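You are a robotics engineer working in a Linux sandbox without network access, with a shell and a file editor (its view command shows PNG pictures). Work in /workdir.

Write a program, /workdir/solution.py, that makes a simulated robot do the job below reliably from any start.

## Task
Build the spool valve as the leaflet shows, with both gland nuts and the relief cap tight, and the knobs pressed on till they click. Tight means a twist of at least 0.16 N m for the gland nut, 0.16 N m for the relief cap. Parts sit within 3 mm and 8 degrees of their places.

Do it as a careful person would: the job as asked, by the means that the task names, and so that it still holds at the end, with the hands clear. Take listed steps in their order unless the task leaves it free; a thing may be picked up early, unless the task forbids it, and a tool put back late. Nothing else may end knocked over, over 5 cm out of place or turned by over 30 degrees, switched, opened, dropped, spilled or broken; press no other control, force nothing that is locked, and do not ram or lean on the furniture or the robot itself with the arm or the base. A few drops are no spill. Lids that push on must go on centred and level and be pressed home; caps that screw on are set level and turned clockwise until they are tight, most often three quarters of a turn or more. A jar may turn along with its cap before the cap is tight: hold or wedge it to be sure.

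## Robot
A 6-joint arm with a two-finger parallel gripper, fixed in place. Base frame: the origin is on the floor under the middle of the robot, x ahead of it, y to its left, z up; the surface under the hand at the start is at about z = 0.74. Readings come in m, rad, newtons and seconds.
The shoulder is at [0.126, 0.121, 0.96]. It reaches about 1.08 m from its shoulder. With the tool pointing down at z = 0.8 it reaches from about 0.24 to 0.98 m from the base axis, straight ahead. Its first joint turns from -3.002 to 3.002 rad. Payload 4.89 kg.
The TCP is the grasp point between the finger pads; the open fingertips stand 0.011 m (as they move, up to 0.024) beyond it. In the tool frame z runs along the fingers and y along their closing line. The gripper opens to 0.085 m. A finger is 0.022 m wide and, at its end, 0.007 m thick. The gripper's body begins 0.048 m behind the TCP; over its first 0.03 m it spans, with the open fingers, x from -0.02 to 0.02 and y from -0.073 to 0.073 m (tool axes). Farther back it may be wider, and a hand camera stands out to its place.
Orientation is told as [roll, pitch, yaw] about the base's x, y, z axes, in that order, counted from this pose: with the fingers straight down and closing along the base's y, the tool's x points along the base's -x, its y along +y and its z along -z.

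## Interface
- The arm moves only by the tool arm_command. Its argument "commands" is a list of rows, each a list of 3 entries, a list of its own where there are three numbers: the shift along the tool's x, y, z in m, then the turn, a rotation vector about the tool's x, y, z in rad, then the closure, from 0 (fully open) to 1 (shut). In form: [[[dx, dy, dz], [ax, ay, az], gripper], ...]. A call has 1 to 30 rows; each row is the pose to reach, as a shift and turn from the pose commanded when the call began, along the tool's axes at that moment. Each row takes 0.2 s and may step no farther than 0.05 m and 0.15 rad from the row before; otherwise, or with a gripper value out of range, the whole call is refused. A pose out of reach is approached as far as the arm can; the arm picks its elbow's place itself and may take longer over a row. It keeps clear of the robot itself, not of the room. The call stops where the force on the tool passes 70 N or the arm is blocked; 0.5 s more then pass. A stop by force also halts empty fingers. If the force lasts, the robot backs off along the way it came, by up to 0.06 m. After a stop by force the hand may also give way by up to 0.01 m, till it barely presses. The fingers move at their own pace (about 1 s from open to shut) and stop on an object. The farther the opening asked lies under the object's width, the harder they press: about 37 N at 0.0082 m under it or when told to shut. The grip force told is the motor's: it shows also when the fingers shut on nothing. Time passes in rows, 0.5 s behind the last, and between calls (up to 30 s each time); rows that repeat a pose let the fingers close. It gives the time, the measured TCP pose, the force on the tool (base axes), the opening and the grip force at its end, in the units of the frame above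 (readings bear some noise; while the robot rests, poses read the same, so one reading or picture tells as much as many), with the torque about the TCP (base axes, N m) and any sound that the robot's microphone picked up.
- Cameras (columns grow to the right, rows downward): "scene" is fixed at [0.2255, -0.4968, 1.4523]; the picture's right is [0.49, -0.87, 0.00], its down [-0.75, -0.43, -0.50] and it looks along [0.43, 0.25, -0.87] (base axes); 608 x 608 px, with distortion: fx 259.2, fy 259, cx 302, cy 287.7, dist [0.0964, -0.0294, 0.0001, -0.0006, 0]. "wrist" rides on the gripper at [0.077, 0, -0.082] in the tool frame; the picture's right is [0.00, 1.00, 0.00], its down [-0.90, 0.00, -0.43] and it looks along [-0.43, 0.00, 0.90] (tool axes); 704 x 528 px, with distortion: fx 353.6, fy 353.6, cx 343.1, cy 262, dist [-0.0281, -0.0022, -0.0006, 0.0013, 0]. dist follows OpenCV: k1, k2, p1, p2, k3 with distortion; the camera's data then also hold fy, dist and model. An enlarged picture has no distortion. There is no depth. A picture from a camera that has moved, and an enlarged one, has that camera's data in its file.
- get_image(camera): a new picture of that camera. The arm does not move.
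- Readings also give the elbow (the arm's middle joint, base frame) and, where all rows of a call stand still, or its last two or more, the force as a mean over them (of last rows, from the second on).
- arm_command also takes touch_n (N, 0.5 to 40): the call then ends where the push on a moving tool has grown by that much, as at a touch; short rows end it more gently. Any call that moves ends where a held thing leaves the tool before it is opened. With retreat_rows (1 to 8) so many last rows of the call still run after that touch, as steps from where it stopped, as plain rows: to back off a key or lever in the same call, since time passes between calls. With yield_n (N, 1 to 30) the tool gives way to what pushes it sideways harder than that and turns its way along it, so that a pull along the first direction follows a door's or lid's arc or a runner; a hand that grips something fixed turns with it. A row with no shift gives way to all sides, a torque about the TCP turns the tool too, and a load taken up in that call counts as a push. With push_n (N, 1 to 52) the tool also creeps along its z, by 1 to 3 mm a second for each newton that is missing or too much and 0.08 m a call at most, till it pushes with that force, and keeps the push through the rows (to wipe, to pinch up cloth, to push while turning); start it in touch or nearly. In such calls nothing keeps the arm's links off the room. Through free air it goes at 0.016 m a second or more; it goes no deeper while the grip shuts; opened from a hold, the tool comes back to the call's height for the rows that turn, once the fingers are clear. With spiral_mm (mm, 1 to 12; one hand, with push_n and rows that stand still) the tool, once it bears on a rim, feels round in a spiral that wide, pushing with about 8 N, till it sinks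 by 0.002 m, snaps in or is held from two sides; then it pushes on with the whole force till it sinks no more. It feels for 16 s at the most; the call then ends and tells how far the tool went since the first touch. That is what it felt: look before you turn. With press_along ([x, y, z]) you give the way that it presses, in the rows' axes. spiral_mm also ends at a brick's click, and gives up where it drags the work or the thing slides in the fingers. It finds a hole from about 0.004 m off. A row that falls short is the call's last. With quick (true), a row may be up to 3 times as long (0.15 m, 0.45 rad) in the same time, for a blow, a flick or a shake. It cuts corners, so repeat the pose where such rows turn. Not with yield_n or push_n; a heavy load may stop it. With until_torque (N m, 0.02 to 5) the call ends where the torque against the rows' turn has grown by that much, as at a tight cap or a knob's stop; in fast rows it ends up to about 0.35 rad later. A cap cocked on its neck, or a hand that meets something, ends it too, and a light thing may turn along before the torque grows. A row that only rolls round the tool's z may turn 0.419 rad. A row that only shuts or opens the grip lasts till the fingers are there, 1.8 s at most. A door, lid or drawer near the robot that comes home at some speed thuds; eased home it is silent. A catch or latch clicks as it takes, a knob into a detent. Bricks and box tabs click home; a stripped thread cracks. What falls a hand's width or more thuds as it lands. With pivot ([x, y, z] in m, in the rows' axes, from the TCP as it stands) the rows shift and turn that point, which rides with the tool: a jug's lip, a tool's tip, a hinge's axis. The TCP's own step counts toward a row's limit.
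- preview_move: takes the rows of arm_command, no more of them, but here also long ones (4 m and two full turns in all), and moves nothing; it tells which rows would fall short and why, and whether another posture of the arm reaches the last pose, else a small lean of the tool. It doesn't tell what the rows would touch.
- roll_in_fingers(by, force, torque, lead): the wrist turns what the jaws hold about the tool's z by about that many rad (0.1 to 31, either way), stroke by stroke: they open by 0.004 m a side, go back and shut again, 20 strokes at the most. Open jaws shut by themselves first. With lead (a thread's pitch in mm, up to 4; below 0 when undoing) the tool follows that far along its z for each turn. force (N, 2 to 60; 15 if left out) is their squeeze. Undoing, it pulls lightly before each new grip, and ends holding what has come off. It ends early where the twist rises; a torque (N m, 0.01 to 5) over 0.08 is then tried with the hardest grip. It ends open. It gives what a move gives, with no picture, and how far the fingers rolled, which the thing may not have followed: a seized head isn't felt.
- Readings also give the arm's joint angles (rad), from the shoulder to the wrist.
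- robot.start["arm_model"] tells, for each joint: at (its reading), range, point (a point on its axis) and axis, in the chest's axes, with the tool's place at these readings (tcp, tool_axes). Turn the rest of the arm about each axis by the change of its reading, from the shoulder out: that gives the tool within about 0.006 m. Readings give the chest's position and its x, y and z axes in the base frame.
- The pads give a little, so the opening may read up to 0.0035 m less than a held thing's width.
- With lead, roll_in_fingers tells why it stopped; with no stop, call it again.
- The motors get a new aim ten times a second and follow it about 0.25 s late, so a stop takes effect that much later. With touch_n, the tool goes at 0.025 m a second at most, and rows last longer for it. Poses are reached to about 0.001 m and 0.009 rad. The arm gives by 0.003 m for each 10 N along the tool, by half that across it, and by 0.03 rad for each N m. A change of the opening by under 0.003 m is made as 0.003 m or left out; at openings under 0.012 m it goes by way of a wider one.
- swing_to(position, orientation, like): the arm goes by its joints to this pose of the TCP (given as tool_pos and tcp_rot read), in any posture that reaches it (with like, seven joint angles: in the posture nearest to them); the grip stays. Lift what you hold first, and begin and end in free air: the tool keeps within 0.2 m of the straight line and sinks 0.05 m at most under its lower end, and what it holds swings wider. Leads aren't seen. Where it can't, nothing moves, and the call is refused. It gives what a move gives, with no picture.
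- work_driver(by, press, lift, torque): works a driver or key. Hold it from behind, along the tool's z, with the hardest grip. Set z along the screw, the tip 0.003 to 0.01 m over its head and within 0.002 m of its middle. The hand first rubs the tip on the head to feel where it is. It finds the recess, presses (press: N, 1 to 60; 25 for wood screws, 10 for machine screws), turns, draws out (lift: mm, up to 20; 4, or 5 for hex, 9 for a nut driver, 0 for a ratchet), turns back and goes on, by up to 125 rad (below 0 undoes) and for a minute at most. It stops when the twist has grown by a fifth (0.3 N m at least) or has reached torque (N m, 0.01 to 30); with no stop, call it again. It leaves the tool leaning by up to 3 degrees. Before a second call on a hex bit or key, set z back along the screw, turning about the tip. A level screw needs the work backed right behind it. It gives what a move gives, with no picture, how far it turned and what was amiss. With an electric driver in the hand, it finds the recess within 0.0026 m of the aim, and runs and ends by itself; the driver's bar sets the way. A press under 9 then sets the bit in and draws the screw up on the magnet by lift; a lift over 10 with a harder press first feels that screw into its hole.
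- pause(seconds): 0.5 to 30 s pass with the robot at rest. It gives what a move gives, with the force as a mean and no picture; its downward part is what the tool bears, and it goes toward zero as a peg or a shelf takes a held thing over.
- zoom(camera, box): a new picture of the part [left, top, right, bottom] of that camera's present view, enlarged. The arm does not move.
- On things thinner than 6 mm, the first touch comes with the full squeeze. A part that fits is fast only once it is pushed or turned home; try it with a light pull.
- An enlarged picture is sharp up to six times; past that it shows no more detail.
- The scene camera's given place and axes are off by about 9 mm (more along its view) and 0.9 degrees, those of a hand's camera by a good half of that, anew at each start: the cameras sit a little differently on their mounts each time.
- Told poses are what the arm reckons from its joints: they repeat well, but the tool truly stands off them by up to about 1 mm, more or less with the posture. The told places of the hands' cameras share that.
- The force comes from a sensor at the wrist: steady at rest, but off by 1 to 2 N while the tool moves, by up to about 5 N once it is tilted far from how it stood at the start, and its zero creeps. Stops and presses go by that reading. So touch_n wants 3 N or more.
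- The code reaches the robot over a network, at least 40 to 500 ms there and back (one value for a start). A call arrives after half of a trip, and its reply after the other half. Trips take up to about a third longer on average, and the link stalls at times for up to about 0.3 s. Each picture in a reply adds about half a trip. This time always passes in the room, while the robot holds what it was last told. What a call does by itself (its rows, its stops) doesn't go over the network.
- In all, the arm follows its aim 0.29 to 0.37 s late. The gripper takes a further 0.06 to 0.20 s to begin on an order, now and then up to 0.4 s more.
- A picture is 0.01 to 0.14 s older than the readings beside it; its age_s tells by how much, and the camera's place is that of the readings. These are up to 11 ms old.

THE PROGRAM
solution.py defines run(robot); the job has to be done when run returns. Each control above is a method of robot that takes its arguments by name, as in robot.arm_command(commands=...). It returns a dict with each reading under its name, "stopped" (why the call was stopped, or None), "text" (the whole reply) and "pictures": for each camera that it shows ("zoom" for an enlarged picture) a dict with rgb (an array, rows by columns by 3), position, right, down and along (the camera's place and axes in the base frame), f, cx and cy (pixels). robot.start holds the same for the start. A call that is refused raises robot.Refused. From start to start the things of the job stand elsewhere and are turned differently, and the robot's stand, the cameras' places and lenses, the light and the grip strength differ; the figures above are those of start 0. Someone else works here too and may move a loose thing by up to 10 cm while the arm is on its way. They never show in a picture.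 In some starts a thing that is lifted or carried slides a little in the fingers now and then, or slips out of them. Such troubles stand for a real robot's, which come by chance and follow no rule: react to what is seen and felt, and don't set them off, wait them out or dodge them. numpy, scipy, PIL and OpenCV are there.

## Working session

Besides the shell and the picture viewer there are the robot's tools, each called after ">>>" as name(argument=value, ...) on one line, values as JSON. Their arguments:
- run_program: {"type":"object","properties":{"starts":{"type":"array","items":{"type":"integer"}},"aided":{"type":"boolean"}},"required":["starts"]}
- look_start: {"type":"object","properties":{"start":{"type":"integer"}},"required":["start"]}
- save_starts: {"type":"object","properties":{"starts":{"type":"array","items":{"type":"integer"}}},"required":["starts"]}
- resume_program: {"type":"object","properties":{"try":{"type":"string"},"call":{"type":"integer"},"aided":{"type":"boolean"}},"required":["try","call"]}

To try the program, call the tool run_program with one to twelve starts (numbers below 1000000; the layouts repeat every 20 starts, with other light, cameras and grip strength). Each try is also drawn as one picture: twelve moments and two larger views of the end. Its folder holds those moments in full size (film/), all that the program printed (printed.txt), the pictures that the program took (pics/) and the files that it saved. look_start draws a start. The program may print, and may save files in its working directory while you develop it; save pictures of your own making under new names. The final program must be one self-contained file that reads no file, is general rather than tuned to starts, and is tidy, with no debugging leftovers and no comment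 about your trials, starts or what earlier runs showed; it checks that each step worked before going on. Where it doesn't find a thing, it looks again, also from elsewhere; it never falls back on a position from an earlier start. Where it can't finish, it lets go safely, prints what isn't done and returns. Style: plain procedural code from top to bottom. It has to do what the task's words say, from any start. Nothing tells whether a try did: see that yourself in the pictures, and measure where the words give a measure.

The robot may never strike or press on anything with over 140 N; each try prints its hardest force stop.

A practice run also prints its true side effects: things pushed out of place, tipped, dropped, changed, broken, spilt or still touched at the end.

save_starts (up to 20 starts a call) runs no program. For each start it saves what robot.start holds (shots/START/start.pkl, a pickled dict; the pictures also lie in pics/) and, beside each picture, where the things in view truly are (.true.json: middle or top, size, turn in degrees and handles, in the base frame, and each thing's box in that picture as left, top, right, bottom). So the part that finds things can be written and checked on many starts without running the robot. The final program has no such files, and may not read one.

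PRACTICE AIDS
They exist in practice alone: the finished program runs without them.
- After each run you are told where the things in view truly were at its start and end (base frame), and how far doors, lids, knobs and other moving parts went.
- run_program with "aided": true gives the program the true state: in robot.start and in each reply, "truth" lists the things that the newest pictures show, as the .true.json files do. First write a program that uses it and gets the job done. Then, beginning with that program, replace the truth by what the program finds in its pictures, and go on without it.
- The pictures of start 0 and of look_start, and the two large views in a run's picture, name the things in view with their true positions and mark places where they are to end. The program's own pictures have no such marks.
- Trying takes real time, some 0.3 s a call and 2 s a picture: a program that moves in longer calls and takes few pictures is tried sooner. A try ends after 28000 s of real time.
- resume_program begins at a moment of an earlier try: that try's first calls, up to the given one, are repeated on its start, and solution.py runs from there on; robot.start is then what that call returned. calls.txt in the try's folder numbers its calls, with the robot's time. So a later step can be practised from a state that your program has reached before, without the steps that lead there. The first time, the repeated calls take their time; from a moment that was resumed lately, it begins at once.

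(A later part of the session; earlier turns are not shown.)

View /workdir/pics/k10.png

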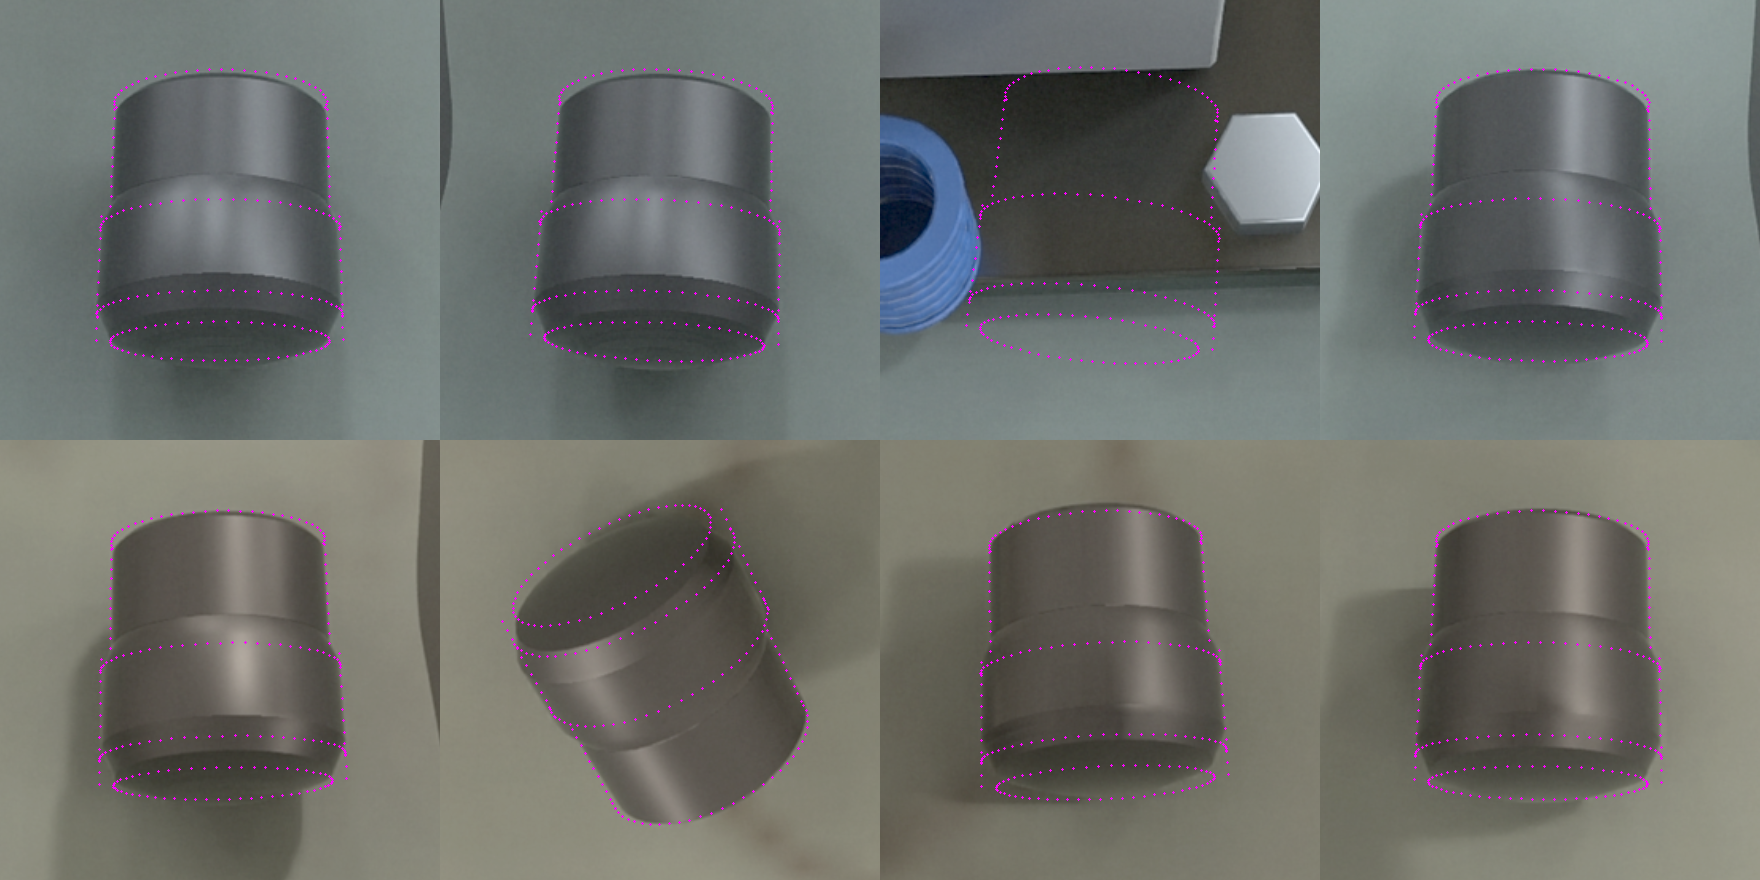

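```bash
cd /workdir && ls && wc -l src/*.py && cat src/a_head.py src/b_arm.py src/c_pictures.py
```

```text
dev
pics
runs
shots
solution.py
src
start0
  124 src/a_head.py
  134 src/b_arm.py
  192 src/c_pictures.py
   90 src/d_block.py
  257 src/e_parts.py
  200 src/f_bench.py
   94 src/g_survey.py
  286 src/h_handling.py
  253 src/i_mount.py
 1630 total
"""Builds the spool valve of the leaflet with the arm and its wrist camera.

The program finds the bolted block, calibrates the wrist camera on it, surveys
the bench and then mounts the parts in the leaflet's order. Parts are found by
fitting their outlines to the edges in enlarged pictures. A part that lies or
is far away is first stood up on a free spot and then taken from above.

Lengths are in metres unless a name or a comment says otherwise.
"""
from contextlib import suppress
from functools import lru_cache
from itertools import product
from types import SimpleNamespace as Record

import cv2
import numpy as np
from scipy.optimize import least_squares
from scipy.spatial.transform import Rotation

MM = 0.001
UP = np.array([0.0, 0.0, 1.0])
BENCH = 0.74

# The arm and the hand.
SHOULDER = np.array([0.06, 0.0, 0.96])
UPPER_ARM, FOREARM, WRIST_LINK, SIDE_OFFSET, HAND_LENGTH = 0.425, 0.392, 0.1, 0.134, 0.242
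WRIST_RADII = (0.042, 0.045, 0.06, 0.06, 0.055, 0.06, 0.05, 0.05)
ROLL_LIMIT = 2.95
FULL_GAP, PAD_HALF = 0.0852, 0.011
REACH = 1.15

# The hand's shape: spheres (x, y, z, radius) for the camera and the body, and sections through the fingers
# (distance from the tips, half depth, half width when shut, and the share of the opening that adds to it).
HAND_BULGES = ((0.083, 0, -0.094, 0.021), (0.055, 0, -0.108, 0.012), (-0.048, 0, -0.093, 0.022), (0, 0, -0.115, 0.042))
HAND_SECTIONS = ((0, 0.011, 0.007, 1), (0.008, 0.011, 0.009, 1), (0.018, 0.011, 0.012, 1), (0.03, 0.012, 0.014, 1),
                 (0.038, 0.0195, 0.024, 1), (0.047, 0.0195, 0.032, 1), (0.06, 0.0195, 0.042, 0.76),
                 (0.072, 0.0195, 0.053, 0.5), (0.084, 0.0195, 0.064, 0.24), (0.095, 0.02, 0.065, 0.22),
                 (0.11, 0.02, 0.05, 0.55))

# The wrist camera as told: place and axes (right, down, along) in the tool frame.
CAMERA_PLACE = np.array([0.077, 0.0, -0.082])
CAMERA_AXES = np.array([[0.0, 1.0, 0.0], [-0.9031, 0.0, -0.4294], [-0.4294, 0.0, 0.9031]])

# The block. Heights count from the bench; the first two necks take the spools.
BLOCK_HALF, PLATE_HALF = (0.0995, 0.029), (0.124, 0.044)
PLATE_TOP, BLOCK_TOP, NECK_TOP = 0.008, 0.067, 0.077
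NECK_PLACES, NECK_RADII = (0.068, 0.0, -0.068), (0.017, 0.017, 0.012)
BOLT_PLACES, BOLT_TOP = (0.1145, 0.034), 0.014
PLUGS_HALF, PLUGS_TOP = (0.092, 0.005), 0.036
WIDE_NECK = ((14.25, -0.9), (15.15, 0.0), (15.8, 0.0), (16.6, -0.8))
NARROW_NECK = ((8.3, -0.9), (9.2, 0.0), (10.8, 0.0), (11.6, -0.8))

# The other things on the bench, and the bench's map.
BOARD_TOP, TALLEST_PART = 0.012, 0.08
LEAFLET_HALF, LEAFLET_SLOPE = (0.097, 0.212), 1.45
FENCE = 0.45
CELL, MAP_SIZE = 0.002, 760


def shape(name, colour, steps, rims, width, hold, reversible=False):
    """A turned part, in mm: cylinders (radius, from, to), rims (radius, height), and how it is
    gripped: across what width, and how far above its foot the fingertips end."""
    return Record(name=name, colour=colour, steps=steps, rims=rims, reversible=reversible, width=width * MM,
                  hold=hold * MM, radius=max(step[0] for step in steps) * MM, length=steps[-1][2] * MM)


KINDS = {
    "sleeve": shape("valve sleeve", "steel", [(14, 0, 55.5)],
                    [(14, z) for z in (1, 11.1, 13.5, 26.5, 29, 42, 44.4, 54.5)]
                    + [(r, z) for z in (0, 55.5) for r in (11.2, 13)] + [(10.2, 1), (10.2, 54.5)], 28, 38, True),
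    "spring": shape("spool spring", "blue", [(9, 0, 22)], [(9, 0), (9, 22), (6.2, 0), (6.2, 22)], 18, 11, True),
    "spool": shape("stemmed spool", "steel",
                   [(10, 0, 7.5), (7, 7.5, 13.3), (10, 13.3, 20), (7, 20, 26), (10, 26, 33), (6.1, 33, 79)],
                   [(10, z) for z in (0.5, 7, 13.8, 19.5, 26.5, 32.5)] + [(6.1, 78), (5, 79)], 12.2, 54),
    "nut": shape("gland nut", "yellow", [(21, 0, 15)], [(21, 0), (21, 15), (6.7, 14.7), (17, 0)], 42.5, 3),
    "knob": shape("spool knob", "black", [(12, 0, 12), (13, 12, 26)],
                  [(12, 0), (13, 14), (13, 23), (11.5, 25.7), (6.3, 0)], 26, 8),
    "ball": shape("steel ball", "glint", [(8, 0, 16)], [], 16, 2.5, True),
    "relief spring": shape("relief spring", "yellow", [(8, 0, 20)], [(8, 0), (8, 20), (5.2, 0), (5.2, 20)],
                           16, 10, True),
    "plunger": shape("bronze plunger", "bronze", [(8, 0, 16)], [(8, 0.8), (8, 15.2), (7.2, 16), (7.2, 0)], 16, 8, True),
    "cap": shape("relief cap", "red", [(16, 0, 24)], [(16, 0), (16, 22.5), (14.5, 24), (12, 0)], 32.5, 8),
}

# The leaflet's steps: the part, its necks, and in mm over the bench the height of its foot
# where it first meets the valve, where it comes to rest by itself, and when it is home.
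STEPS = (("sleeve", (0, 1), 77, 21.7, 21.7), ("spring", (0, 1), 77, 22, 22), ("spool", (0, 1), 77, 44, 44),
         ("nut", (0, 1), 123, 75, 70.5), ("knob", (0, 1), 123, 112, 111), ("ball", (2,), 77, 34, 34),
         ("relief spring", (2,), 77, 48, 48), ("plunger", (2,), 77, 68, 68), ("cap", (2,), 84, 75, 70.5))
THREADED, SUNKEN = ("nut", "cap"), ("spring", "ball", "relief spring")
PITCH, STROKE, TIGHT, TIGHT_ENOUGH = 0.0015, 1.6, 0.26, 0.2

arm = Record()
world = Record()


class Stuck(Exception):
    """The job cannot go on."""


def unit(vector):
    return vector / np.linalg.norm(vector, axis=-1, keepdims=True)


def heading(angle):
    return np.array([np.cos(angle), np.sin(angle), 0.0])


def turned(rotation_vector):
    return Rotation.from_rotvec(rotation_vector).as_matrix()


def twist_between(axes, other_axes):
    return float(np.arccos(np.clip((np.trace(axes.T @ other_axes) - 1) / 2, -1, 1)))


def bearing_of(vector):
    return float(np.arctan2(vector[1], vector[0]))


def flat_distance(a, b):
    return float(np.hypot(a[0] - b[0], a[1] - b[1]))


# ---------------------------------------------------------------- moving the arm

def attitude(yaw, lean=0.0):
    """Tool axes for a yaw; a positive lean tips the fingers along the yaw, with the camera under them."""
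    return turned(yaw * UP) @ turned([0.0, -lean, 0.0]) @ np.diag([-1.0, 1.0, -1.0])


def wrist_axes(place, tool_z):
    """The arm's plane (its outward and sideward axes) and the wrist link's direction."""
    wrist = place - HAND_LENGTH * tool_z - SHOULDER
    swing = np.arctan2(wrist[1], wrist[0]) - np.arcsin(min(1.0, SIDE_OFFSET / np.hypot(*wrist[:2])))
    outward, sideward = heading(swing), heading(swing + np.pi / 2)
    return outward, sideward, unit(np.cross(tool_z, sideward))


def wrist_roll(place, axes):
    link = wrist_axes(place, axes[:, 2])[2]
    return float(np.arctan2(np.cross(-link, axes[:, 0]) @ axes[:, 2], -link @ axes[:, 0]))


def arm_points(place, axes):
    """Middles of the wrist's joints and the forearm, or None if the pose is out of reach."""
    outward, sideward, link = wrist_axes(place, axes[:, 2])
    wrist = place - HAND_LENGTH * axes[:, 2]
    bend = wrist - WRIST_LINK * link
    reach = bend - SIDE_OFFSET * sideward - SHOULDER
    span = np.linalg.norm(reach)
    if not 0.25 < span < UPPER_ARM + FOREARM - 0.008 or reach @ outward < 0.16:
        return None
    if abs(wrist_roll(place, axes)) > ROLL_LIMIT or abs(axes[:, 2] @ sideward) > 0.9:
        return None
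    foot = (span ** 2 + UPPER_ARM ** 2 - FOREARM ** 2) / (2 * span)
    elbow = SHOULDER + unit(reach) * foot + np.cross(unit(reach), sideward) * np.sqrt(UPPER_ARM ** 2 - foot ** 2)
    end = SHOULDER + reach
    return np.array([wrist + 0.1 * axes[:, 2], wrist + 0.05 * axes[:, 2], wrist, bend, (bend + end) / 2, end,
                     (3 * end + elbow) / 4, (end + elbow) / 2])


def tip_reach(gap):
    """How far the fingertips stand beyond the TCP at this opening."""
    return np.sqrt(0.0575 ** 2 - (gap / 2 - 0.0057) ** 2) - 0.033


def measured_place():
    return np.array(arm.reading["tool_pos"]) - arm.bias


def measured_axes():
    return Rotation.from_euler("xyz", arm.reading["tcp_rot"]).as_matrix() @ attitude(0.0)


def trust_reading():
    arm.place, arm.axes = measured_place(), measured_axes()


def send(poses, **options):
    """Run rows given as base-frame poses; tell whether the arm got through all of them."""
    closure = float(np.clip(1 - arm.gap / FULL_GAP, 0, 1))
    rows = [[(arm.axes.T @ (place - arm.place)).tolist(),
             Rotation.from_matrix(arm.axes.T @ axes).as_rotvec().tolist(), closure] for place, axes in poses]
    arm.reading = arm.robot.arm_command(commands=rows, **options)
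    arm.clicked |= "snap" in str(arm.reading.get("heard")) or "click" in str(arm.reading.get("heard"))
    if arm.reading["stopped"] or "out of reach" in arm.reading["text"]:
        trust_reading()
        return False
    arm.place, arm.axes = poses[-1]
    return True


def path(start, end, step=0.045, turn=0.13):
    """Poses from start to end that swing round the base and keep the wrist's roll in its range."""
    (p0, r0), (p1, r1) = start, end
    roll0, roll1 = wrist_roll(p0, r0), wrist_roll(p1, r1)
    radii = [flat_distance(p, SHOULDER) for p in (p0, p1)]
    bearings = [np.arctan2(p[1], p[0] - SHOULDER[0]) for p in (p0, p1)]
    swing = abs(bearings[1] - bearings[0])
    length = np.linalg.norm([swing * max(radii), radii[1] - radii[0], p1[2] - p0[2]])
    count = max(1, int(np.ceil(length / step)))
    while True:
        poses = []
        for s in np.arange(1, count + 1) / count:
            place = SHOULDER + np.interp(s, (0, 1), radii) * heading(np.interp(s, (0, 1), bearings))
            place[2] = p0[2] + s * (p1[2] - p0[2])
            z = unit(r0[:, 2] + s * (r1[:, 2] - r0[:, 2]))
            x = turned(z * (roll0 + s * (roll1 - roll0))) @ -wrist_axes(place, z)[2]
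            poses.append((place, np.column_stack([x, np.cross(z, x), z])))
        chain = Rotation.from_matrix([r0] + [axes for _, axes in poses])
        largest = (chain[:-1].inv() * chain[1:]).magnitude().max()
        if largest <= turn:
            return poses
        count = int(np.ceil(count * largest / turn))


def follow(poses):
    """Run a path through free air and come to rest at its end."""
    poses = poses + poses[-1:]
    for first in range(0, len(poses), 18):
        if not send(poses[first:first + 18]):
            return False
    trust_reading()
    return True


def glide(place, axes=None, step=0.04, turn=0.13, **options):
    """A short straight move by dead reckoning; after a stop the tool is reckoned to be on that line."""
    start, old = arm.place, arm.axes
    way, spin = place - start, Rotation.from_matrix(old.T @ (old if axes is None else axes)).as_rotvec()
    count = int(np.clip(np.ceil(max(np.linalg.norm(way) / step, np.linalg.norm(spin) / turn)), 1, 28))
    poses = [(start + way * (i + 1) / count, old @ turned(spin * (i + 1) / count)) for i in range(count)]
    if send(poses + poses[-1:], **options):
        return True
    if np.linalg.norm(spin) < 0.05:
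        arm.place, arm.axes = start + unit(way) * (unit(way) @ (arm.place - start)), old
    return False


def lower(depth, touch=4.0):
    """Go straight down gently; tell whether the way was free."""
    return glide(arm.place - depth * UP, step=0.004, touch_n=touch)


def push(force, rows=10, **options):
    """Let the tool creep along its fingers till it presses with a force."""
    send([(arm.place, arm.axes)] * rows, push_n=force, **options)
    arm.place = measured_place()


def set_gap(gap):
    """Drive the fingers to an opening and tell the opening reached."""
    arm.gap = gap
    send([(arm.place, arm.axes)] * 2)
    return arm.reading["finger_gap"]


# ---------------------------------------------------------------- pictures

def make_view(rgb, place, axes, focus, centre):
    """A pinhole picture with its edge field; a gradient's angle is doubled so that its sign is lost."""
    light = cv2.GaussianBlur(np.log(rgb.astype(np.float32) + 20), (0, 0), 0.8)
    gx, gy = (cv2.Sobel(light, cv2.CV_32F, *order, scale=1 / 8) for order in ((1, 0), (0, 1)))
    edges = np.dstack([(gx * gx - gy * gy).mean(2), (2 * gx * gy).mean(2)])
    power = np.linalg.norm(edges, axis=2, keepdims=True) + 1e-12
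    edges *= 1 / (power + 0.035 * np.sqrt(power))
    return Record(rgb=rgb, edges=edges, place=place, axes=axes, focus=focus, centre=np.array(centre))


def corrected(view, mount):
    """The view with its camera moved by a shift and a turn along the camera's own axes."""
    moved = {"place": view.place + view.axes.T @ mount[:3], "axes": turned(mount[3:]).T @ view.axes}
    return Record(**{**vars(view), **moved})


def photo(box):
    picture = arm.robot.zoom(camera="wrist", box=[int(round(b)) for b in box])["pictures"]["zoom"]
    left, _, right = np.linalg.svd([picture["right"], picture["down"], picture["along"]])
    view = make_view(picture["rgb"], np.array(picture["position"]), left @ right, picture["f"],
                     (picture["cx"], picture["cy"]))
    tool_axes = view.axes.T @ CAMERA_AXES
    tool_place = view.place - tool_axes @ CAMERA_PLACE
    view.tool = (tool_place, tool_axes)
    arm.biases.append(np.array(arm.reading["tool_pos"]) - tool_place)
    arm.bias = np.mean(arm.biases, axis=0)
    return corrected(view, world.mount)


def wrist_camera(place, axes):
    """The wrist camera, without a picture, for a pose of the tool."""
    lens = arm.robot.start["pictures"]["wrist"]
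    told = Record(place=place + axes @ CAMERA_PLACE, axes=CAMERA_AXES @ axes.T, focus=lens["f"],
                  centre=np.array([lens["cx"], lens["cy"]]))
    return corrected(told, world.mount)


def photo_of(point, field):
    """An enlarged picture that shows so wide a field round a point."""
    camera = wrist_camera(arm.place, arm.axes)
    half = np.clip(field * pixels_per_metre(camera, point) / 2, 56, 350) * np.array([1, 0.75])
    middle = np.clip(project(camera, point), half, np.array([704, 528]) - half)
    return photo(np.r_[middle - half, middle + half])


def viewpoint(point, distance, axes, pitch=0.0):
    """Where the TCP stands if the camera sees the point from that far, so many radians above its axis."""
    ray = CAMERA_AXES[2] * np.cos(pitch) - CAMERA_AXES[1] * np.sin(pitch)
    return point - axes @ (CAMERA_PLACE + distance * ray)


def project(view, points):
    local = (points - view.place) @ view.axes.T
    return view.centre + view.focus * local[..., :2] / np.maximum(local[..., 2:], 0.01)


def on_level(view, pixels, height):
    """The points at a height that these pixels show."""
    slopes = (np.asarray(pixels, float) - view.centre) / view.focus
    rays = slopes @ view.axes[:2] + view.axes[2]
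    return view.place + rays * (height - view.place[2]) / np.minimum(rays[..., 2:], -0.05)


def pixels_per_metre(view, point):
    return view.focus / max(0.01, (point - view.place) @ view.axes[2])


def in_picture(view, pixels, border=2):
    return np.all((pixels >= border) & (pixels < np.array(view.rgb.shape[1::-1]) - border), axis=-1)


def sample(image, pixels):
    return cv2.remap(image, np.clip(pixels, -9, 9999).astype(np.float32), None, cv2.INTER_LINEAR)


def from_above(view, height, pixel):
    """The view as a camera at the same place, looking straight down, would show it at a scale."""
    rows, columns = view.rgb.shape[:2]
    corners = on_level(view, [(0, 0), (columns, 0), (columns, rows), (0, rows)], height)[:, :2]
    corners = np.clip(corners, view.place[:2] - 0.7, view.place[:2] + 0.7)
    low, high = corners.min(0), corners.max(0)
    above = Record(place=view.place, axes=np.diag([1.0, -1.0, -1.0]), focus=(view.place[2] - height) / pixel,
                   centre=np.array([view.place[0] - low[0], high[1] - view.place[1]]) / pixel)
    grid = np.dstack(np.meshgrid(*(np.arange(n) for n in ((high - low) / pixel).astype(int))))
    source = project(view, on_level(above, grid, height)).astype(np.float32)
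    soft = cv2.GaussianBlur(view.rgb, (0, 0), max(0.3, 0.35 * pixel * view.focus / (view.place[2] - height)))
    rgb = cv2.remap(soft, source, None, cv2.INTER_LINEAR, borderMode=cv2.BORDER_REPLICATE)
    above = make_view(rgb, above.place, above.axes, above.focus, above.centre)
    above.edges *= in_picture(view, source)[..., None]
    return above


# An outline is a tuple (points, tangents, weights); hidden points weigh nothing.

def joined(outlines):
    return tuple(np.concatenate(pieces) for pieces in zip(*outlines))


def ring(centre, radius, count):
    outward = np.array([heading(angle) for angle in np.linspace(0, 2 * np.pi, count, endpoint=False)])
    return centre + radius * outward, np.cross(UP, outward), np.ones(count)


def line(start, end, count):
    shares = (np.arange(count)[:, None] + 0.5) / count
    return start + shares * (end - start), np.tile(unit(end - start), (count, 1)), np.ones(count)


def rectangle(centre, yaw, half):
    along, across = heading(yaw) * half[0], heading(yaw + np.pi / 2) * half[1]
    return np.array([centre + a * along + b * across for a, b in ((1, 1), (-1, 1), (-1, -1), (1, -1))])


def border(corners, spacing):
    return joined(line(a, b, int(round(np.linalg.norm(b - a) / spacing)))
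                  for a, b in zip(corners, np.roll(corners, -1, axis=0)))


def traced(view, outline):
    """An outline's pixels, their normals, and the normals with doubled angles."""
    points, tangents, _ = outline
    pixels = project(view, points)
    along = unit(project(view, points + 1e-4 * tangents) - pixels + 1e-9)
    normals = along[:, ::-1] * [1, -1]
    doubled = np.column_stack([normals[:, 0] ** 2 - normals[:, 1] ** 2, 2 * normals[:, 0] * normals[:, 1]])
    return pixels, normals, doubled


def edge_response(view, outline):
    """How well edges run along each point of an outline (about 0 by chance, 1 at best), and its weight."""
    pixels, normals, doubled = traced(view, outline)
    slack = max(1, int(0.4 * MM * pixels_per_metre(view, outline[0][0])))
    response = (sample(view.edges, pixels + np.arange(-slack, slack + 1)[:, None, None] * normals) * doubled).sum(-1)
    return response.max(0), outline[2] * in_picture(view, pixels)


def edge_score(view, outline):
    response, weights = edge_response(view, outline)
    return float(weights @ response / max(weights.sum(), 0.6 * len(weights)))


def slide(view, outline, reach, count=1, least=-1.0):
    """The shifts in pixels, within a reach, that lay the outline best on the edges, with their scores."""
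    shown = outline[2] > 0
    pixels, _, doubled = traced(view, [column[shown] for column in outline])
    cells, reach = np.rint(pixels).astype(int), reach.astype(int)
    low = cells.min(0)
    template = np.zeros((*(cells.max(0) - low + 1)[::-1], 2), np.float32)
    np.add.at(template, tuple((cells - low).T[::-1]), doubled / len(cells))
    size = 2 * reach + template.shape[1::-1]
    window = cv2.warpAffine(view.edges, np.column_stack([np.eye(2), reach - low]), tuple(size.tolist()))
    scores = cv2.matchTemplate(window, template, cv2.TM_CCORR)
    peaks = []
    for _ in range(count):
        _, score, _, spot = cv2.minMaxLoc(scores)
        if score > least:
            peaks.append((spot - reach, score))
        cv2.circle(scores, spot, 12, -1.0, -1)
    return peaks


def align(scene, guess, spread, widths):
    """Adjust parameters, known to within a spread, till outlines lie on edges.

    scene(parameters) lists pairs of a view and an outline. Each round looks for
    edges within one of the widths on either side of the outline.
    """
    values, spread = np.array(guess, float), np.array(spread, float)
    nudges = np.minimum(spread, 1e-3) * 0.05
    steps = np.linspace(-2, 2, 17)[:, None]
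    for width in widths:
        pairs = scene(values)
        nudged = [scene(values + nudge) for nudge in np.diag(nudges)]
        normal_matrix, pull = np.diag(spread ** -2), (guess - values) / spread ** 2
        for k, (view, outline) in enumerate(pairs):
            pixels, normals, doubled = traced(view, outline)
            scale = pixels_per_metre(view, outline[0].mean(0))
            reach = max(1.5, width * scale)
            response = (sample(view.edges, pixels + (reach * steps)[..., None] * normals) * doubled).sum(-1)
            votes = np.maximum(response, 0) ** 4 * np.exp(-steps ** 2 / 2)
            offsets = reach * (votes * steps).sum(0) / (votes.sum(0) + 1e-9)
            weights = outline[2] * in_picture(view, pixels) * np.sqrt(votes.max(0)) / reach ** 2
            slopes = np.column_stack([((project(other[k][0], other[k][1][0]) - pixels) * normals).sum(1) / nudge
                                      for other, nudge in zip(nudged, nudges)])
            normal_matrix = normal_matrix + slopes.T @ (weights[:, None] * slopes)
            pull = pull + slopes.T @ (weights * offsets)
        values = values + np.linalg.solve(normal_matrix, pull)
    return values
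```

```bash
cd /workdir && cat src/d_block.py src/e_parts.py
```

```text
# ---------------------------------------------------------------- the block

def neck_outline(index, top):
    rims = NARROW_NECK if index == 2 else WIDE_NECK
    return joined(ring(top + rise * MM * UP, radius * MM, 36) for radius, rise in rims)


def neck_tops(block):
    """The middles of the necks' tops for a block given as x, y, the bench's height, and yaw."""
    return np.array([block[:3] + NECK_TOP * UP + place * heading(block[3]) for place in NECK_PLACES])


def block_outline(block):
    edge = border(rectangle(block[:3] + BLOCK_TOP * UP, block[3], BLOCK_HALF), 0.0015)
    return joined([edge] + [neck_outline(k, top) for k, top in enumerate(neck_tops(block))])


def spot_block(view, bench, yaws):
    """The best place for the block in a picture, and its score."""
    above = from_above(view, bench + BLOCK_TOP, 1.2 * MM)
    above.edges = cv2.GaussianBlur(above.edges, (0, 0), 1.3)
    middle = on_level(above, np.array(above.rgb.shape[1::-1]) / 2, bench + BLOCK_TOP)
    trials = []
    for yaw in yaws:
        block = np.r_[middle[:2], bench, yaw]
        (offset, score), = slide(above, block_outline(block), np.array(above.rgb.shape[1::-1]) / 2)
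        trials.append((score, block + np.r_[offset * [1, -1] * 1.2 * MM, 0, 0]))
    fits = []
    for _, block in sorted(trials, key=lambda trial: -trial[0])[:4]:
        block = align(lambda b: [(view, block_outline(b))], block, (0.02, 0.02, 0.03, 0.1),
                      np.geomspace(3 * MM, 0.5 * MM, 10))
        scores = [edge_score(view, neck_outline(k, top)) for k, top in enumerate(neck_tops(block))]
        fits.append((min(edge_score(view, block_outline(block)), 1.3 * np.mean(scores)), block))
    return max(fits, key=lambda fit: fit[0])


def find_block():
    """Scan the reach of the arm, beginning where the fixed camera points, till the block shows."""
    scene = arm.robot.start["pictures"]["scene"]
    aim = scene["position"] + scene["along"] * (BENCH - scene["position"][2]) / scene["along"][2]
    first = np.arctan2(aim[1], aim[0] - SHOULDER[0])
    for radius in (0.72, 0.5, 0.9):
        for bearing in first + np.array([0.0, 0.5, -0.5, 1.0, -1.0, 1.6, -1.6]):
            axes = attitude(bearing)
            place = viewpoint(np.r_[SHOULDER[:2], BENCH] + radius * heading(bearing), 0.46, axes, 0.22)
            if abs(bearing) > 1.7 or not travel(place, axes):
                continue
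            score, block = spot_block(photo((0, 0, 704, 528)), BENCH, np.arange(0, 2 * np.pi, 0.05))
            if score > 0.3:
                view = photo_of(neck_tops(block)[1], 0.3)
                score, block = spot_block(view, block[2], block[3] + np.array([-0.04, 0, 0.04, np.pi]))
                if score > 0.5:
                    return block, view
    raise Stuck("the valve block was not found")


def calibrate(block, first_view):
    """Work out how the wrist camera sits on its mount, and the block's pose, from many sides."""
    facing = block[3] + np.pi / 2
    if heading(facing) @ block[:3] < 0:
        facing += np.pi
    sightings = [(first_view, block)]
    for turn, lean, distance in ((2.6, 0.0, 0.34), (1.57, -0.35, 0.24), (1.57, 0.2, 0.3), (0.0, 0.25, 0.3),
                                 (0.0, -0.4, 0.22), (-1.57, 0.0, 0.2), (-2.6, -0.3, 0.26), (-1.2, 0.2, 0.33),
                                 (0.0, 0.0, 0.19)):
        axes = attitude(facing + turn, lean)
        middle = neck_tops(block)[1]
        place = viewpoint(middle, distance, axes, 0.15)
        if not travel(place, axes):
            continue
        view = photo_of(middle, 0.25)
        score, seen = spot_block(view, block[2], block[3] + np.array([-0.03, 0.0, 0.03]))
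        if score > 0.35:
            sightings.append((view, seen))
    if len(sightings) < 5:
        raise Stuck("the block was not seen from enough sides to calibrate the camera")

    def misfit(values):
        errors = [(project(corrected(view, values[4:]), neck_tops(values[:4])) - project(view, neck_tops(seen)))
                  / pixels_per_metre(view, seen[:3]) / MM for view, seen in sightings]
        return np.r_[np.ravel(errors), values[4:] / 0.03]

    values = least_squares(misfit, np.r_[block, np.zeros(6)], loss="soft_l1", f_scale=0.5, x_scale=MM).x
    values = align(lambda v: [(corrected(view, v[4:]), block_outline(v[:4])) for view, _ in sightings], values,
                   np.full(10, 0.005), np.geomspace(1.2 * MM, 0.4 * MM, 8))
    world.block, world.bench, world.mount, world.facing = values[:4], values[2], values[4:], facing
    world.necks = neck_tops(world.block)
    return [corrected(view, world.mount) for view, _ in sightings]


# ---------------------------------------------------------------- the parts' shapes

@lru_cache(maxsize=None)
def own_outline(kind):
    """A part's rims and flanks about its middle, with z along its axis and y toward the eye."""
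    shape = KINDS[kind]
    pieces = [ring(z * MM * UP, r * MM, int(4 * r) + 12) for r, z in shape.rims]
    pieces += [line(np.array([x, 0, z0]) * MM, np.array([x, 0, z1]) * MM, int((z1 - z0) / 1.2) + 1)
               for r, z0, z1 in shape.steps for x in (r, -r)]
    points, tangents, _ = joined(pieces)
    return points - shape.length / 2 * UP, tangents


def ball_outline(centre, sight):
    """The ball's rim and the line where it mirrors the horizon."""
    level = ring(np.zeros(3), 1.0, 40)[0]
    first = unit(np.cross(sight, [0.0, 1.0, 0.0]))
    rim, horizon = level[:, :2] @ np.array([first, np.cross(sight, first)]), unit(level + sight)
    tangents = [unit(np.roll(curve, -1, axis=0) - np.roll(curve, 1, axis=0)) for curve in (rim, horizon)]
    return centre + KINDS["ball"].radius * np.vstack([rim, horizon]), np.vstack(tangents), np.ones(80)


def part_outline(kind, centre, axis, eye):
    """A part's outline as seen from a point."""
    sight = eye - centre
    if kind == "ball":
        return ball_outline(centre, unit(sight))
    points, tangents = own_outline(kind)
    front = unit(sight - axis * (sight @ axis))
    frame = np.array([front[[1, 2, 0]] * axis[[2, 0, 1]] - front[[2, 0, 1]] * axis[[1, 2, 0]], front, axis])
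    rays = frame @ sight - points
    radius, low, high = (np.array(KINDS[kind].steps).T * MM)[..., None]
    ends = [(z - KINDS[kind].length / 2 - points[:, 2]) / (rays[:, 2] + 1e-12) for z in (low + 1.1 * MM, high - 1.1 * MM)]
    enter, leave = np.minimum(*ends), np.maximum(*ends)
    nearest = -(points[:, :2] * rays[:, :2]).sum(1) / ((rays[:, :2] ** 2).sum(1) + 1e-12)
    share = np.clip(nearest, np.maximum(enter, 0), leave)
    inside = np.hypot(points[:, 0] + share * rays[:, 0], points[:, 1] + share * rays[:, 1]) < radius - 0.15 * MM
    hidden = (inside & (leave > 0)).any(0)
    return centre + points @ frame, tangents @ frame, 1.0 - hidden


def postures(kind):
    """The ways in which a part can rest, as directions of its axis from foot to top."""
    if kind == "ball":
        return [UP]
    count = int(KINDS[kind].length / 0.0035) + 4
    lying = [heading(angle) for angle in np.arange(count) * np.pi / count]
    if KINDS[kind].reversible:
        return [UP] + lying
    return [UP] + lying + [-axis for axis in lying] + ([] if kind == "spool" else [-UP])


def spine(part):
    """Points along a part's axis; seen from above, the part reaches its radius beyond them."""
    shape = KINDS[part.kind]
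    return part.centre + np.outer(np.linspace(-1, 1, 7), part.axis) * max(0, shape.length / 2 - shape.radius * 0.8)


def rest_height(kind, axis):
    """How high a part's middle is over what it rests on."""
    shape = KINDS[kind]
    if kind == "ball":
        return shape.radius
    return shape.length / 2 * abs(axis[2]) + shape.radius * np.hypot(*axis[:2])


def floor_of(part):
    return part.centre[2] - rest_height(part.kind, part.axis)


def colours(view):
    """Masks of a view's colours, judged against the colour of the bench."""
    if not hasattr(view, "colours"):
        light = np.log(cv2.GaussianBlur(view.rgb, (0, 0), 1.0).astype(np.float32) + 8) - world.bench_colour
        red, blue, level = light[..., 0] - light[..., 1], light[..., 2] - light[..., 1], light.mean(2)
        green = (abs(red) < 0.04) & (abs(blue) < 0.04) & (abs(level) < 0.6)
        if green.mean() > 0.15:
            level -= np.clip(np.median(level[green]), -0.25, 0.25)
        grey, warm = np.hypot(red - 0.05, blue - 0.03) < 0.22, (blue < -0.3) & (red > 0.08)
        view.colours = {
            "blue": blue > 0.3, "red": (red > 0.55) & (blue > -0.35),
            "bronze": warm & (red > -0.57 * blue), "yellow": warm & (red <= -0.57 * blue),
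            "black": grey & (level < -0.42) & (level > -1.3), "steel": grey, "cream": grey & (level > 0.36) & (red > 0.04),
            "glint": grey & ((view.rgb[..., 1] > 235) | (level - cv2.blur(level, (45, 45)) > 0.55)) & (level > 0.45),
            "bench": (np.hypot(red, blue) < 0.09) & (level > -0.6) & (level < 0.33)}
    return view.colours


def behind_block(points, eye):
    """Which of the points the block, or what is mounted on it, hides from the eye."""
    boxes = [((-BLOCK_HALF[0], -BLOCK_HALF[1], 0), (*BLOCK_HALF, BLOCK_TOP - 2 * MM))]
    boxes += [((NECK_PLACES[neck] - radius, -radius, BLOCK_TOP), (NECK_PLACES[neck] + radius, radius, top))
              for neck, radius, top in world.mounted]
    along = heading(world.block[3])
    frame = np.array([along, (-along[1], along[0], 0), UP]).T
    start, way = ((points - world.block[:3]) @ frame)[..., None, :], ((eye - points) @ frame + 1e-9)[..., None, :]
    ends = [(corner - start) / way for corner in np.array(boxes).transpose(1, 0, 2)]
    return (np.maximum(np.minimum(*ends).max(-1), 0) < np.maximum(*ends).min(-1)).any(-1)


def seen_outline(view, kind, centre, axis):
    points, tangents, weights = part_outline(kind, centre, axis, view.place)
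    return points, tangents, weights * ~behind_block(points, view.place)


def colour_score(view, kind, centre, axis):
    """How far a part's colour fills its place in the picture and ends at its outline."""
    points = part_outline(kind, centre, axis, view.place)[0]
    points = points[~behind_block(points, view.place)]
    if len(points) < 10:
        return 0.0
    inner = np.zeros(view.rgb.shape[:2], np.uint8)
    cv2.fillConvexPoly(inner, cv2.convexHull(np.rint(project(view, points)).astype(np.int32)), 1)
    x, y, width, height = cv2.boundingRect(inner)
    pad = int(4 * MM * pixels_per_metre(view, centre)) + 1
    window = np.s_[max(0, y - pad):y + height + pad, max(0, x - pad):x + width + pad]
    inner, masks, colour = inner[window], colours(view), KINDS[kind].colour
    if not inner.any():
        return 0.0
    outer = cv2.distanceTransform(1 - inner, cv2.DIST_L2, 3)
    outer = (outer > pad / 3) & (outer < pad)
    filled = masks[colour][window][inner > 0].mean()
    if colour == "steel":
        return float(min(1, filled / 0.8) * min(1, 1.8 - 1.7 * masks["cream"][window][inner > 0].mean()))
    spilt = masks[colour][window][outer].mean() if outer.any() else 0.0
    if colour == "glint":
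        busy = (np.linalg.norm(view.edges[window][outer], axis=1) > 0.7).mean() if outer.any() else 0.0
        return float(min(1, filled / 0.025) * (1 - busy) * (1 - spilt) * masks["steel"][window][inner > 0].mean())
    return float(min(1, filled / 0.6) * (1 - spilt * (0.25 if colour == "black" else 0.8)))


def showing(views, kind, centre, axis):
    """The views that show most of a part in that place."""
    found = []
    for view in views:
        if in_picture(view, project(view, centre)):
            points, _, weights = part_outline(kind, centre, axis, view.place)
            shown = in_picture(view, project(view, points)) & ~behind_block(points, view.place)
            if weights @ shown > 0.55 * weights.sum():
                found.append(view)
    return found


def part_score(views, kind, centre, axis):
    """How well a part in this pose explains the views; its top and its foot both have to show."""
    found, shown = np.zeros(2), np.full(2, 1e-9)
    for view in views:
        outline = seen_outline(view, kind, centre, axis)
        response, weights = edge_response(view, outline)
        upper = (outline[0] - centre) @ axis > 0
        halves = np.array([upper, ~upper]) * weights
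        found += halves @ response * colour_score(view, kind, centre, axis)
        shown += halves.sum(1)
    if shown.sum() < 12:
        return 0.0
    return float(np.exp(np.average(np.log(np.maximum(found / shown, 0.02)), weights=shown / (shown + 8 * len(views)))))


def fit_part(views, part):
    """Refine where a part rests on its floor, and score it."""
    def pose(values):
        return part.kind, np.r_[values[:2], part.centre[2]], turned(values[2] * UP) @ part.axis

    kind, centre, axis = pose(align(lambda v: [(view, seen_outline(view, *pose(v))) for view in views],
                                    np.r_[part.centre[:2], 0], (0.01, 0.01, 0.2), np.geomspace(1.6 * MM, 0.3 * MM, 7)))
    return Record(kind=kind, centre=centre, axis=axis, score=part_score(views, kind, centre, axis), placed=False)


def can_rest(part):
    """Whether the part has a floor under it and is in the way of nothing fixed."""
    foot = floor_of(part)
    beside, over = distances(world.floors + world.studs + world.leaflet, np.c_[spine(part)[:, :2], np.full(7, foot)])
    clash = (over < -3 * MM) & (beside < 0.7 * KINDS[part.kind].radius - 2 * MM)
    carried = ((abs(over[3]) < 2 * MM) & (beside[3] < 4 * MM))[:len(world.floors)].any()
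    return not clash.any() and (carried or foot < world.bench + 2 * MM) and within_reach(part.centre)


def blurred(view):
    """The view at about 0.8 mm a pixel with its edges spread out, for rough searches."""
    if not hasattr(view, "blurred"):
        middle = on_level(view, np.array(view.rgb.shape[1::-1]) / 2, world.bench + 0.015)
        factor = min(1.0, 1 / (0.8 * MM * pixels_per_metre(view, middle)))
        rgb = cv2.resize(view.rgb, None, fx=factor, fy=factor, interpolation=cv2.INTER_AREA)
        view.blurred = make_view(rgb, view.place, view.axes, view.focus * factor, (view.centre + 0.5) * factor - 0.5)
        view.blurred.edges = cv2.GaussianBlur(view.blurred.edges, (0, 0), 1.0)
    return view.blurred


def guesses(view, views, kind, spot, reach):
    """Rough poses of a part near a spot, searched in one view and rated in all."""
    rough = blurred(view)
    found = []
    for floor in floors_near(spot, reach):
        for axis in postures(kind):
            centre = np.r_[spot[:2], floor + rest_height(kind, axis)]
            outline = seen_outline(view, kind, centre, axis)
            if outline[2].sum() < 12:
                continue
            half = np.full(2, reach * pixels_per_metre(rough, centre))
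            for offset, score in slide(rough, outline, half, 3 if axis[2] else 2, 0.13):
                place = on_level(rough, project(rough, centre) + offset, centre[2])
                found.append(Record(kind=kind, centre=place, axis=axis, score=score))
    found = [guess for guess in sorted(found, key=lambda guess: -guess.score) if can_rest(guess)]
    found = [guess for guess in found if guess.axis[2]] + [guess for guess in found if not guess.axis[2]][:5]
    for guess in found:
        pose = kind, guess.centre, guess.axis
        guess.score = part_score([blurred(other) for other in showing(views, *pose)], *pose)
    return found


def worth_a_search(view, kind, spot, reach):
    """Whether the picture holds the part's colour round a spot; for steel, sharp edges do."""
    scale = pixels_per_metre(view, spot)
    low, high = (np.maximum(0, project(view, spot) + sign * reach * scale).astype(int) for sign in (-1, 1))
    window = np.s_[low[1]:high[1], low[0]:high[0]]
    colour, masks = KINDS[kind].colour, colours(view)
    if colour == "steel":
        other = (masks["cream"][window] | ~masks["steel"][window]).astype(np.uint8)
        other = cv2.dilate(cv2.erode(other, None, iterations=int(3 * MM * scale)), None, iterations=int(5 * MM * scale))
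        sharp = (np.linalg.norm(view.edges[window], axis=2) > 0.6) & (other == 0)
        return sharp.sum() / scale > 0.012
    return masks[colour][window].sum() / scale ** 2 > {"black": 80, "glint": 2}.get(colour, 20) * MM ** 2


def overlap(first, second):
    """Whether two parts would be in each other's way."""
    nearest = np.linalg.norm(spine(first)[:, None, :2] - spine(second)[:, :2], axis=2).min()
    return nearest < 0.6 * (KINDS[first.kind].radius + KINDS[second.kind].radius)


def detect(views, wanted, spots, reach=0.026):
    """The loose parts that the views show round some spots; wanted tells how many of each kind there are."""
    rough = []
    for spot in spots:
        spot = np.r_[spot[:2], world.bench + 0.02]
        near = [view for view in views if in_picture(view, project(view, spot), 0)]
        near.sort(key=lambda view: np.abs(project(view, spot) / view.rgb.shape[1::-1] - 0.5).max()
                  + behind_block(spot - 0.015 * UP, view.place))
        if near and floors_near(spot, reach):
            for kind in wanted:
                if worth_a_search(near[0], kind, spot, reach):
                    rough += guesses(near[0], views, kind, spot, reach)
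    fits = []
    for kind, count in wanted.items():
        tried = []
        for guess in sorted((g for g in rough if g.kind == kind and g.score > 0.1), key=lambda g: -g.score):
            if len(tried) < 4 * count + 2 and not any(
                    np.linalg.norm(guess.centre - old.centre) < 4 * MM and guess.axis @ old.axis > 0.9 for old in tried):
                tried.append(guess)
        fits += [fit_part(showing(views, kind, guess.centre, guess.axis), guess) for guess in tried]
    parts = []
    for fit in sorted(fits, key=lambda fit: -fit.score * (KINDS[fit.kind].length * KINDS[fit.kind].radius) ** 0.2):
        if fit.score > 0.17 and can_rest(fit) and not any(overlap(fit, part) for part in parts):
            parts.append(fit)
    return sorted(parts, key=lambda part: -part.score)
```

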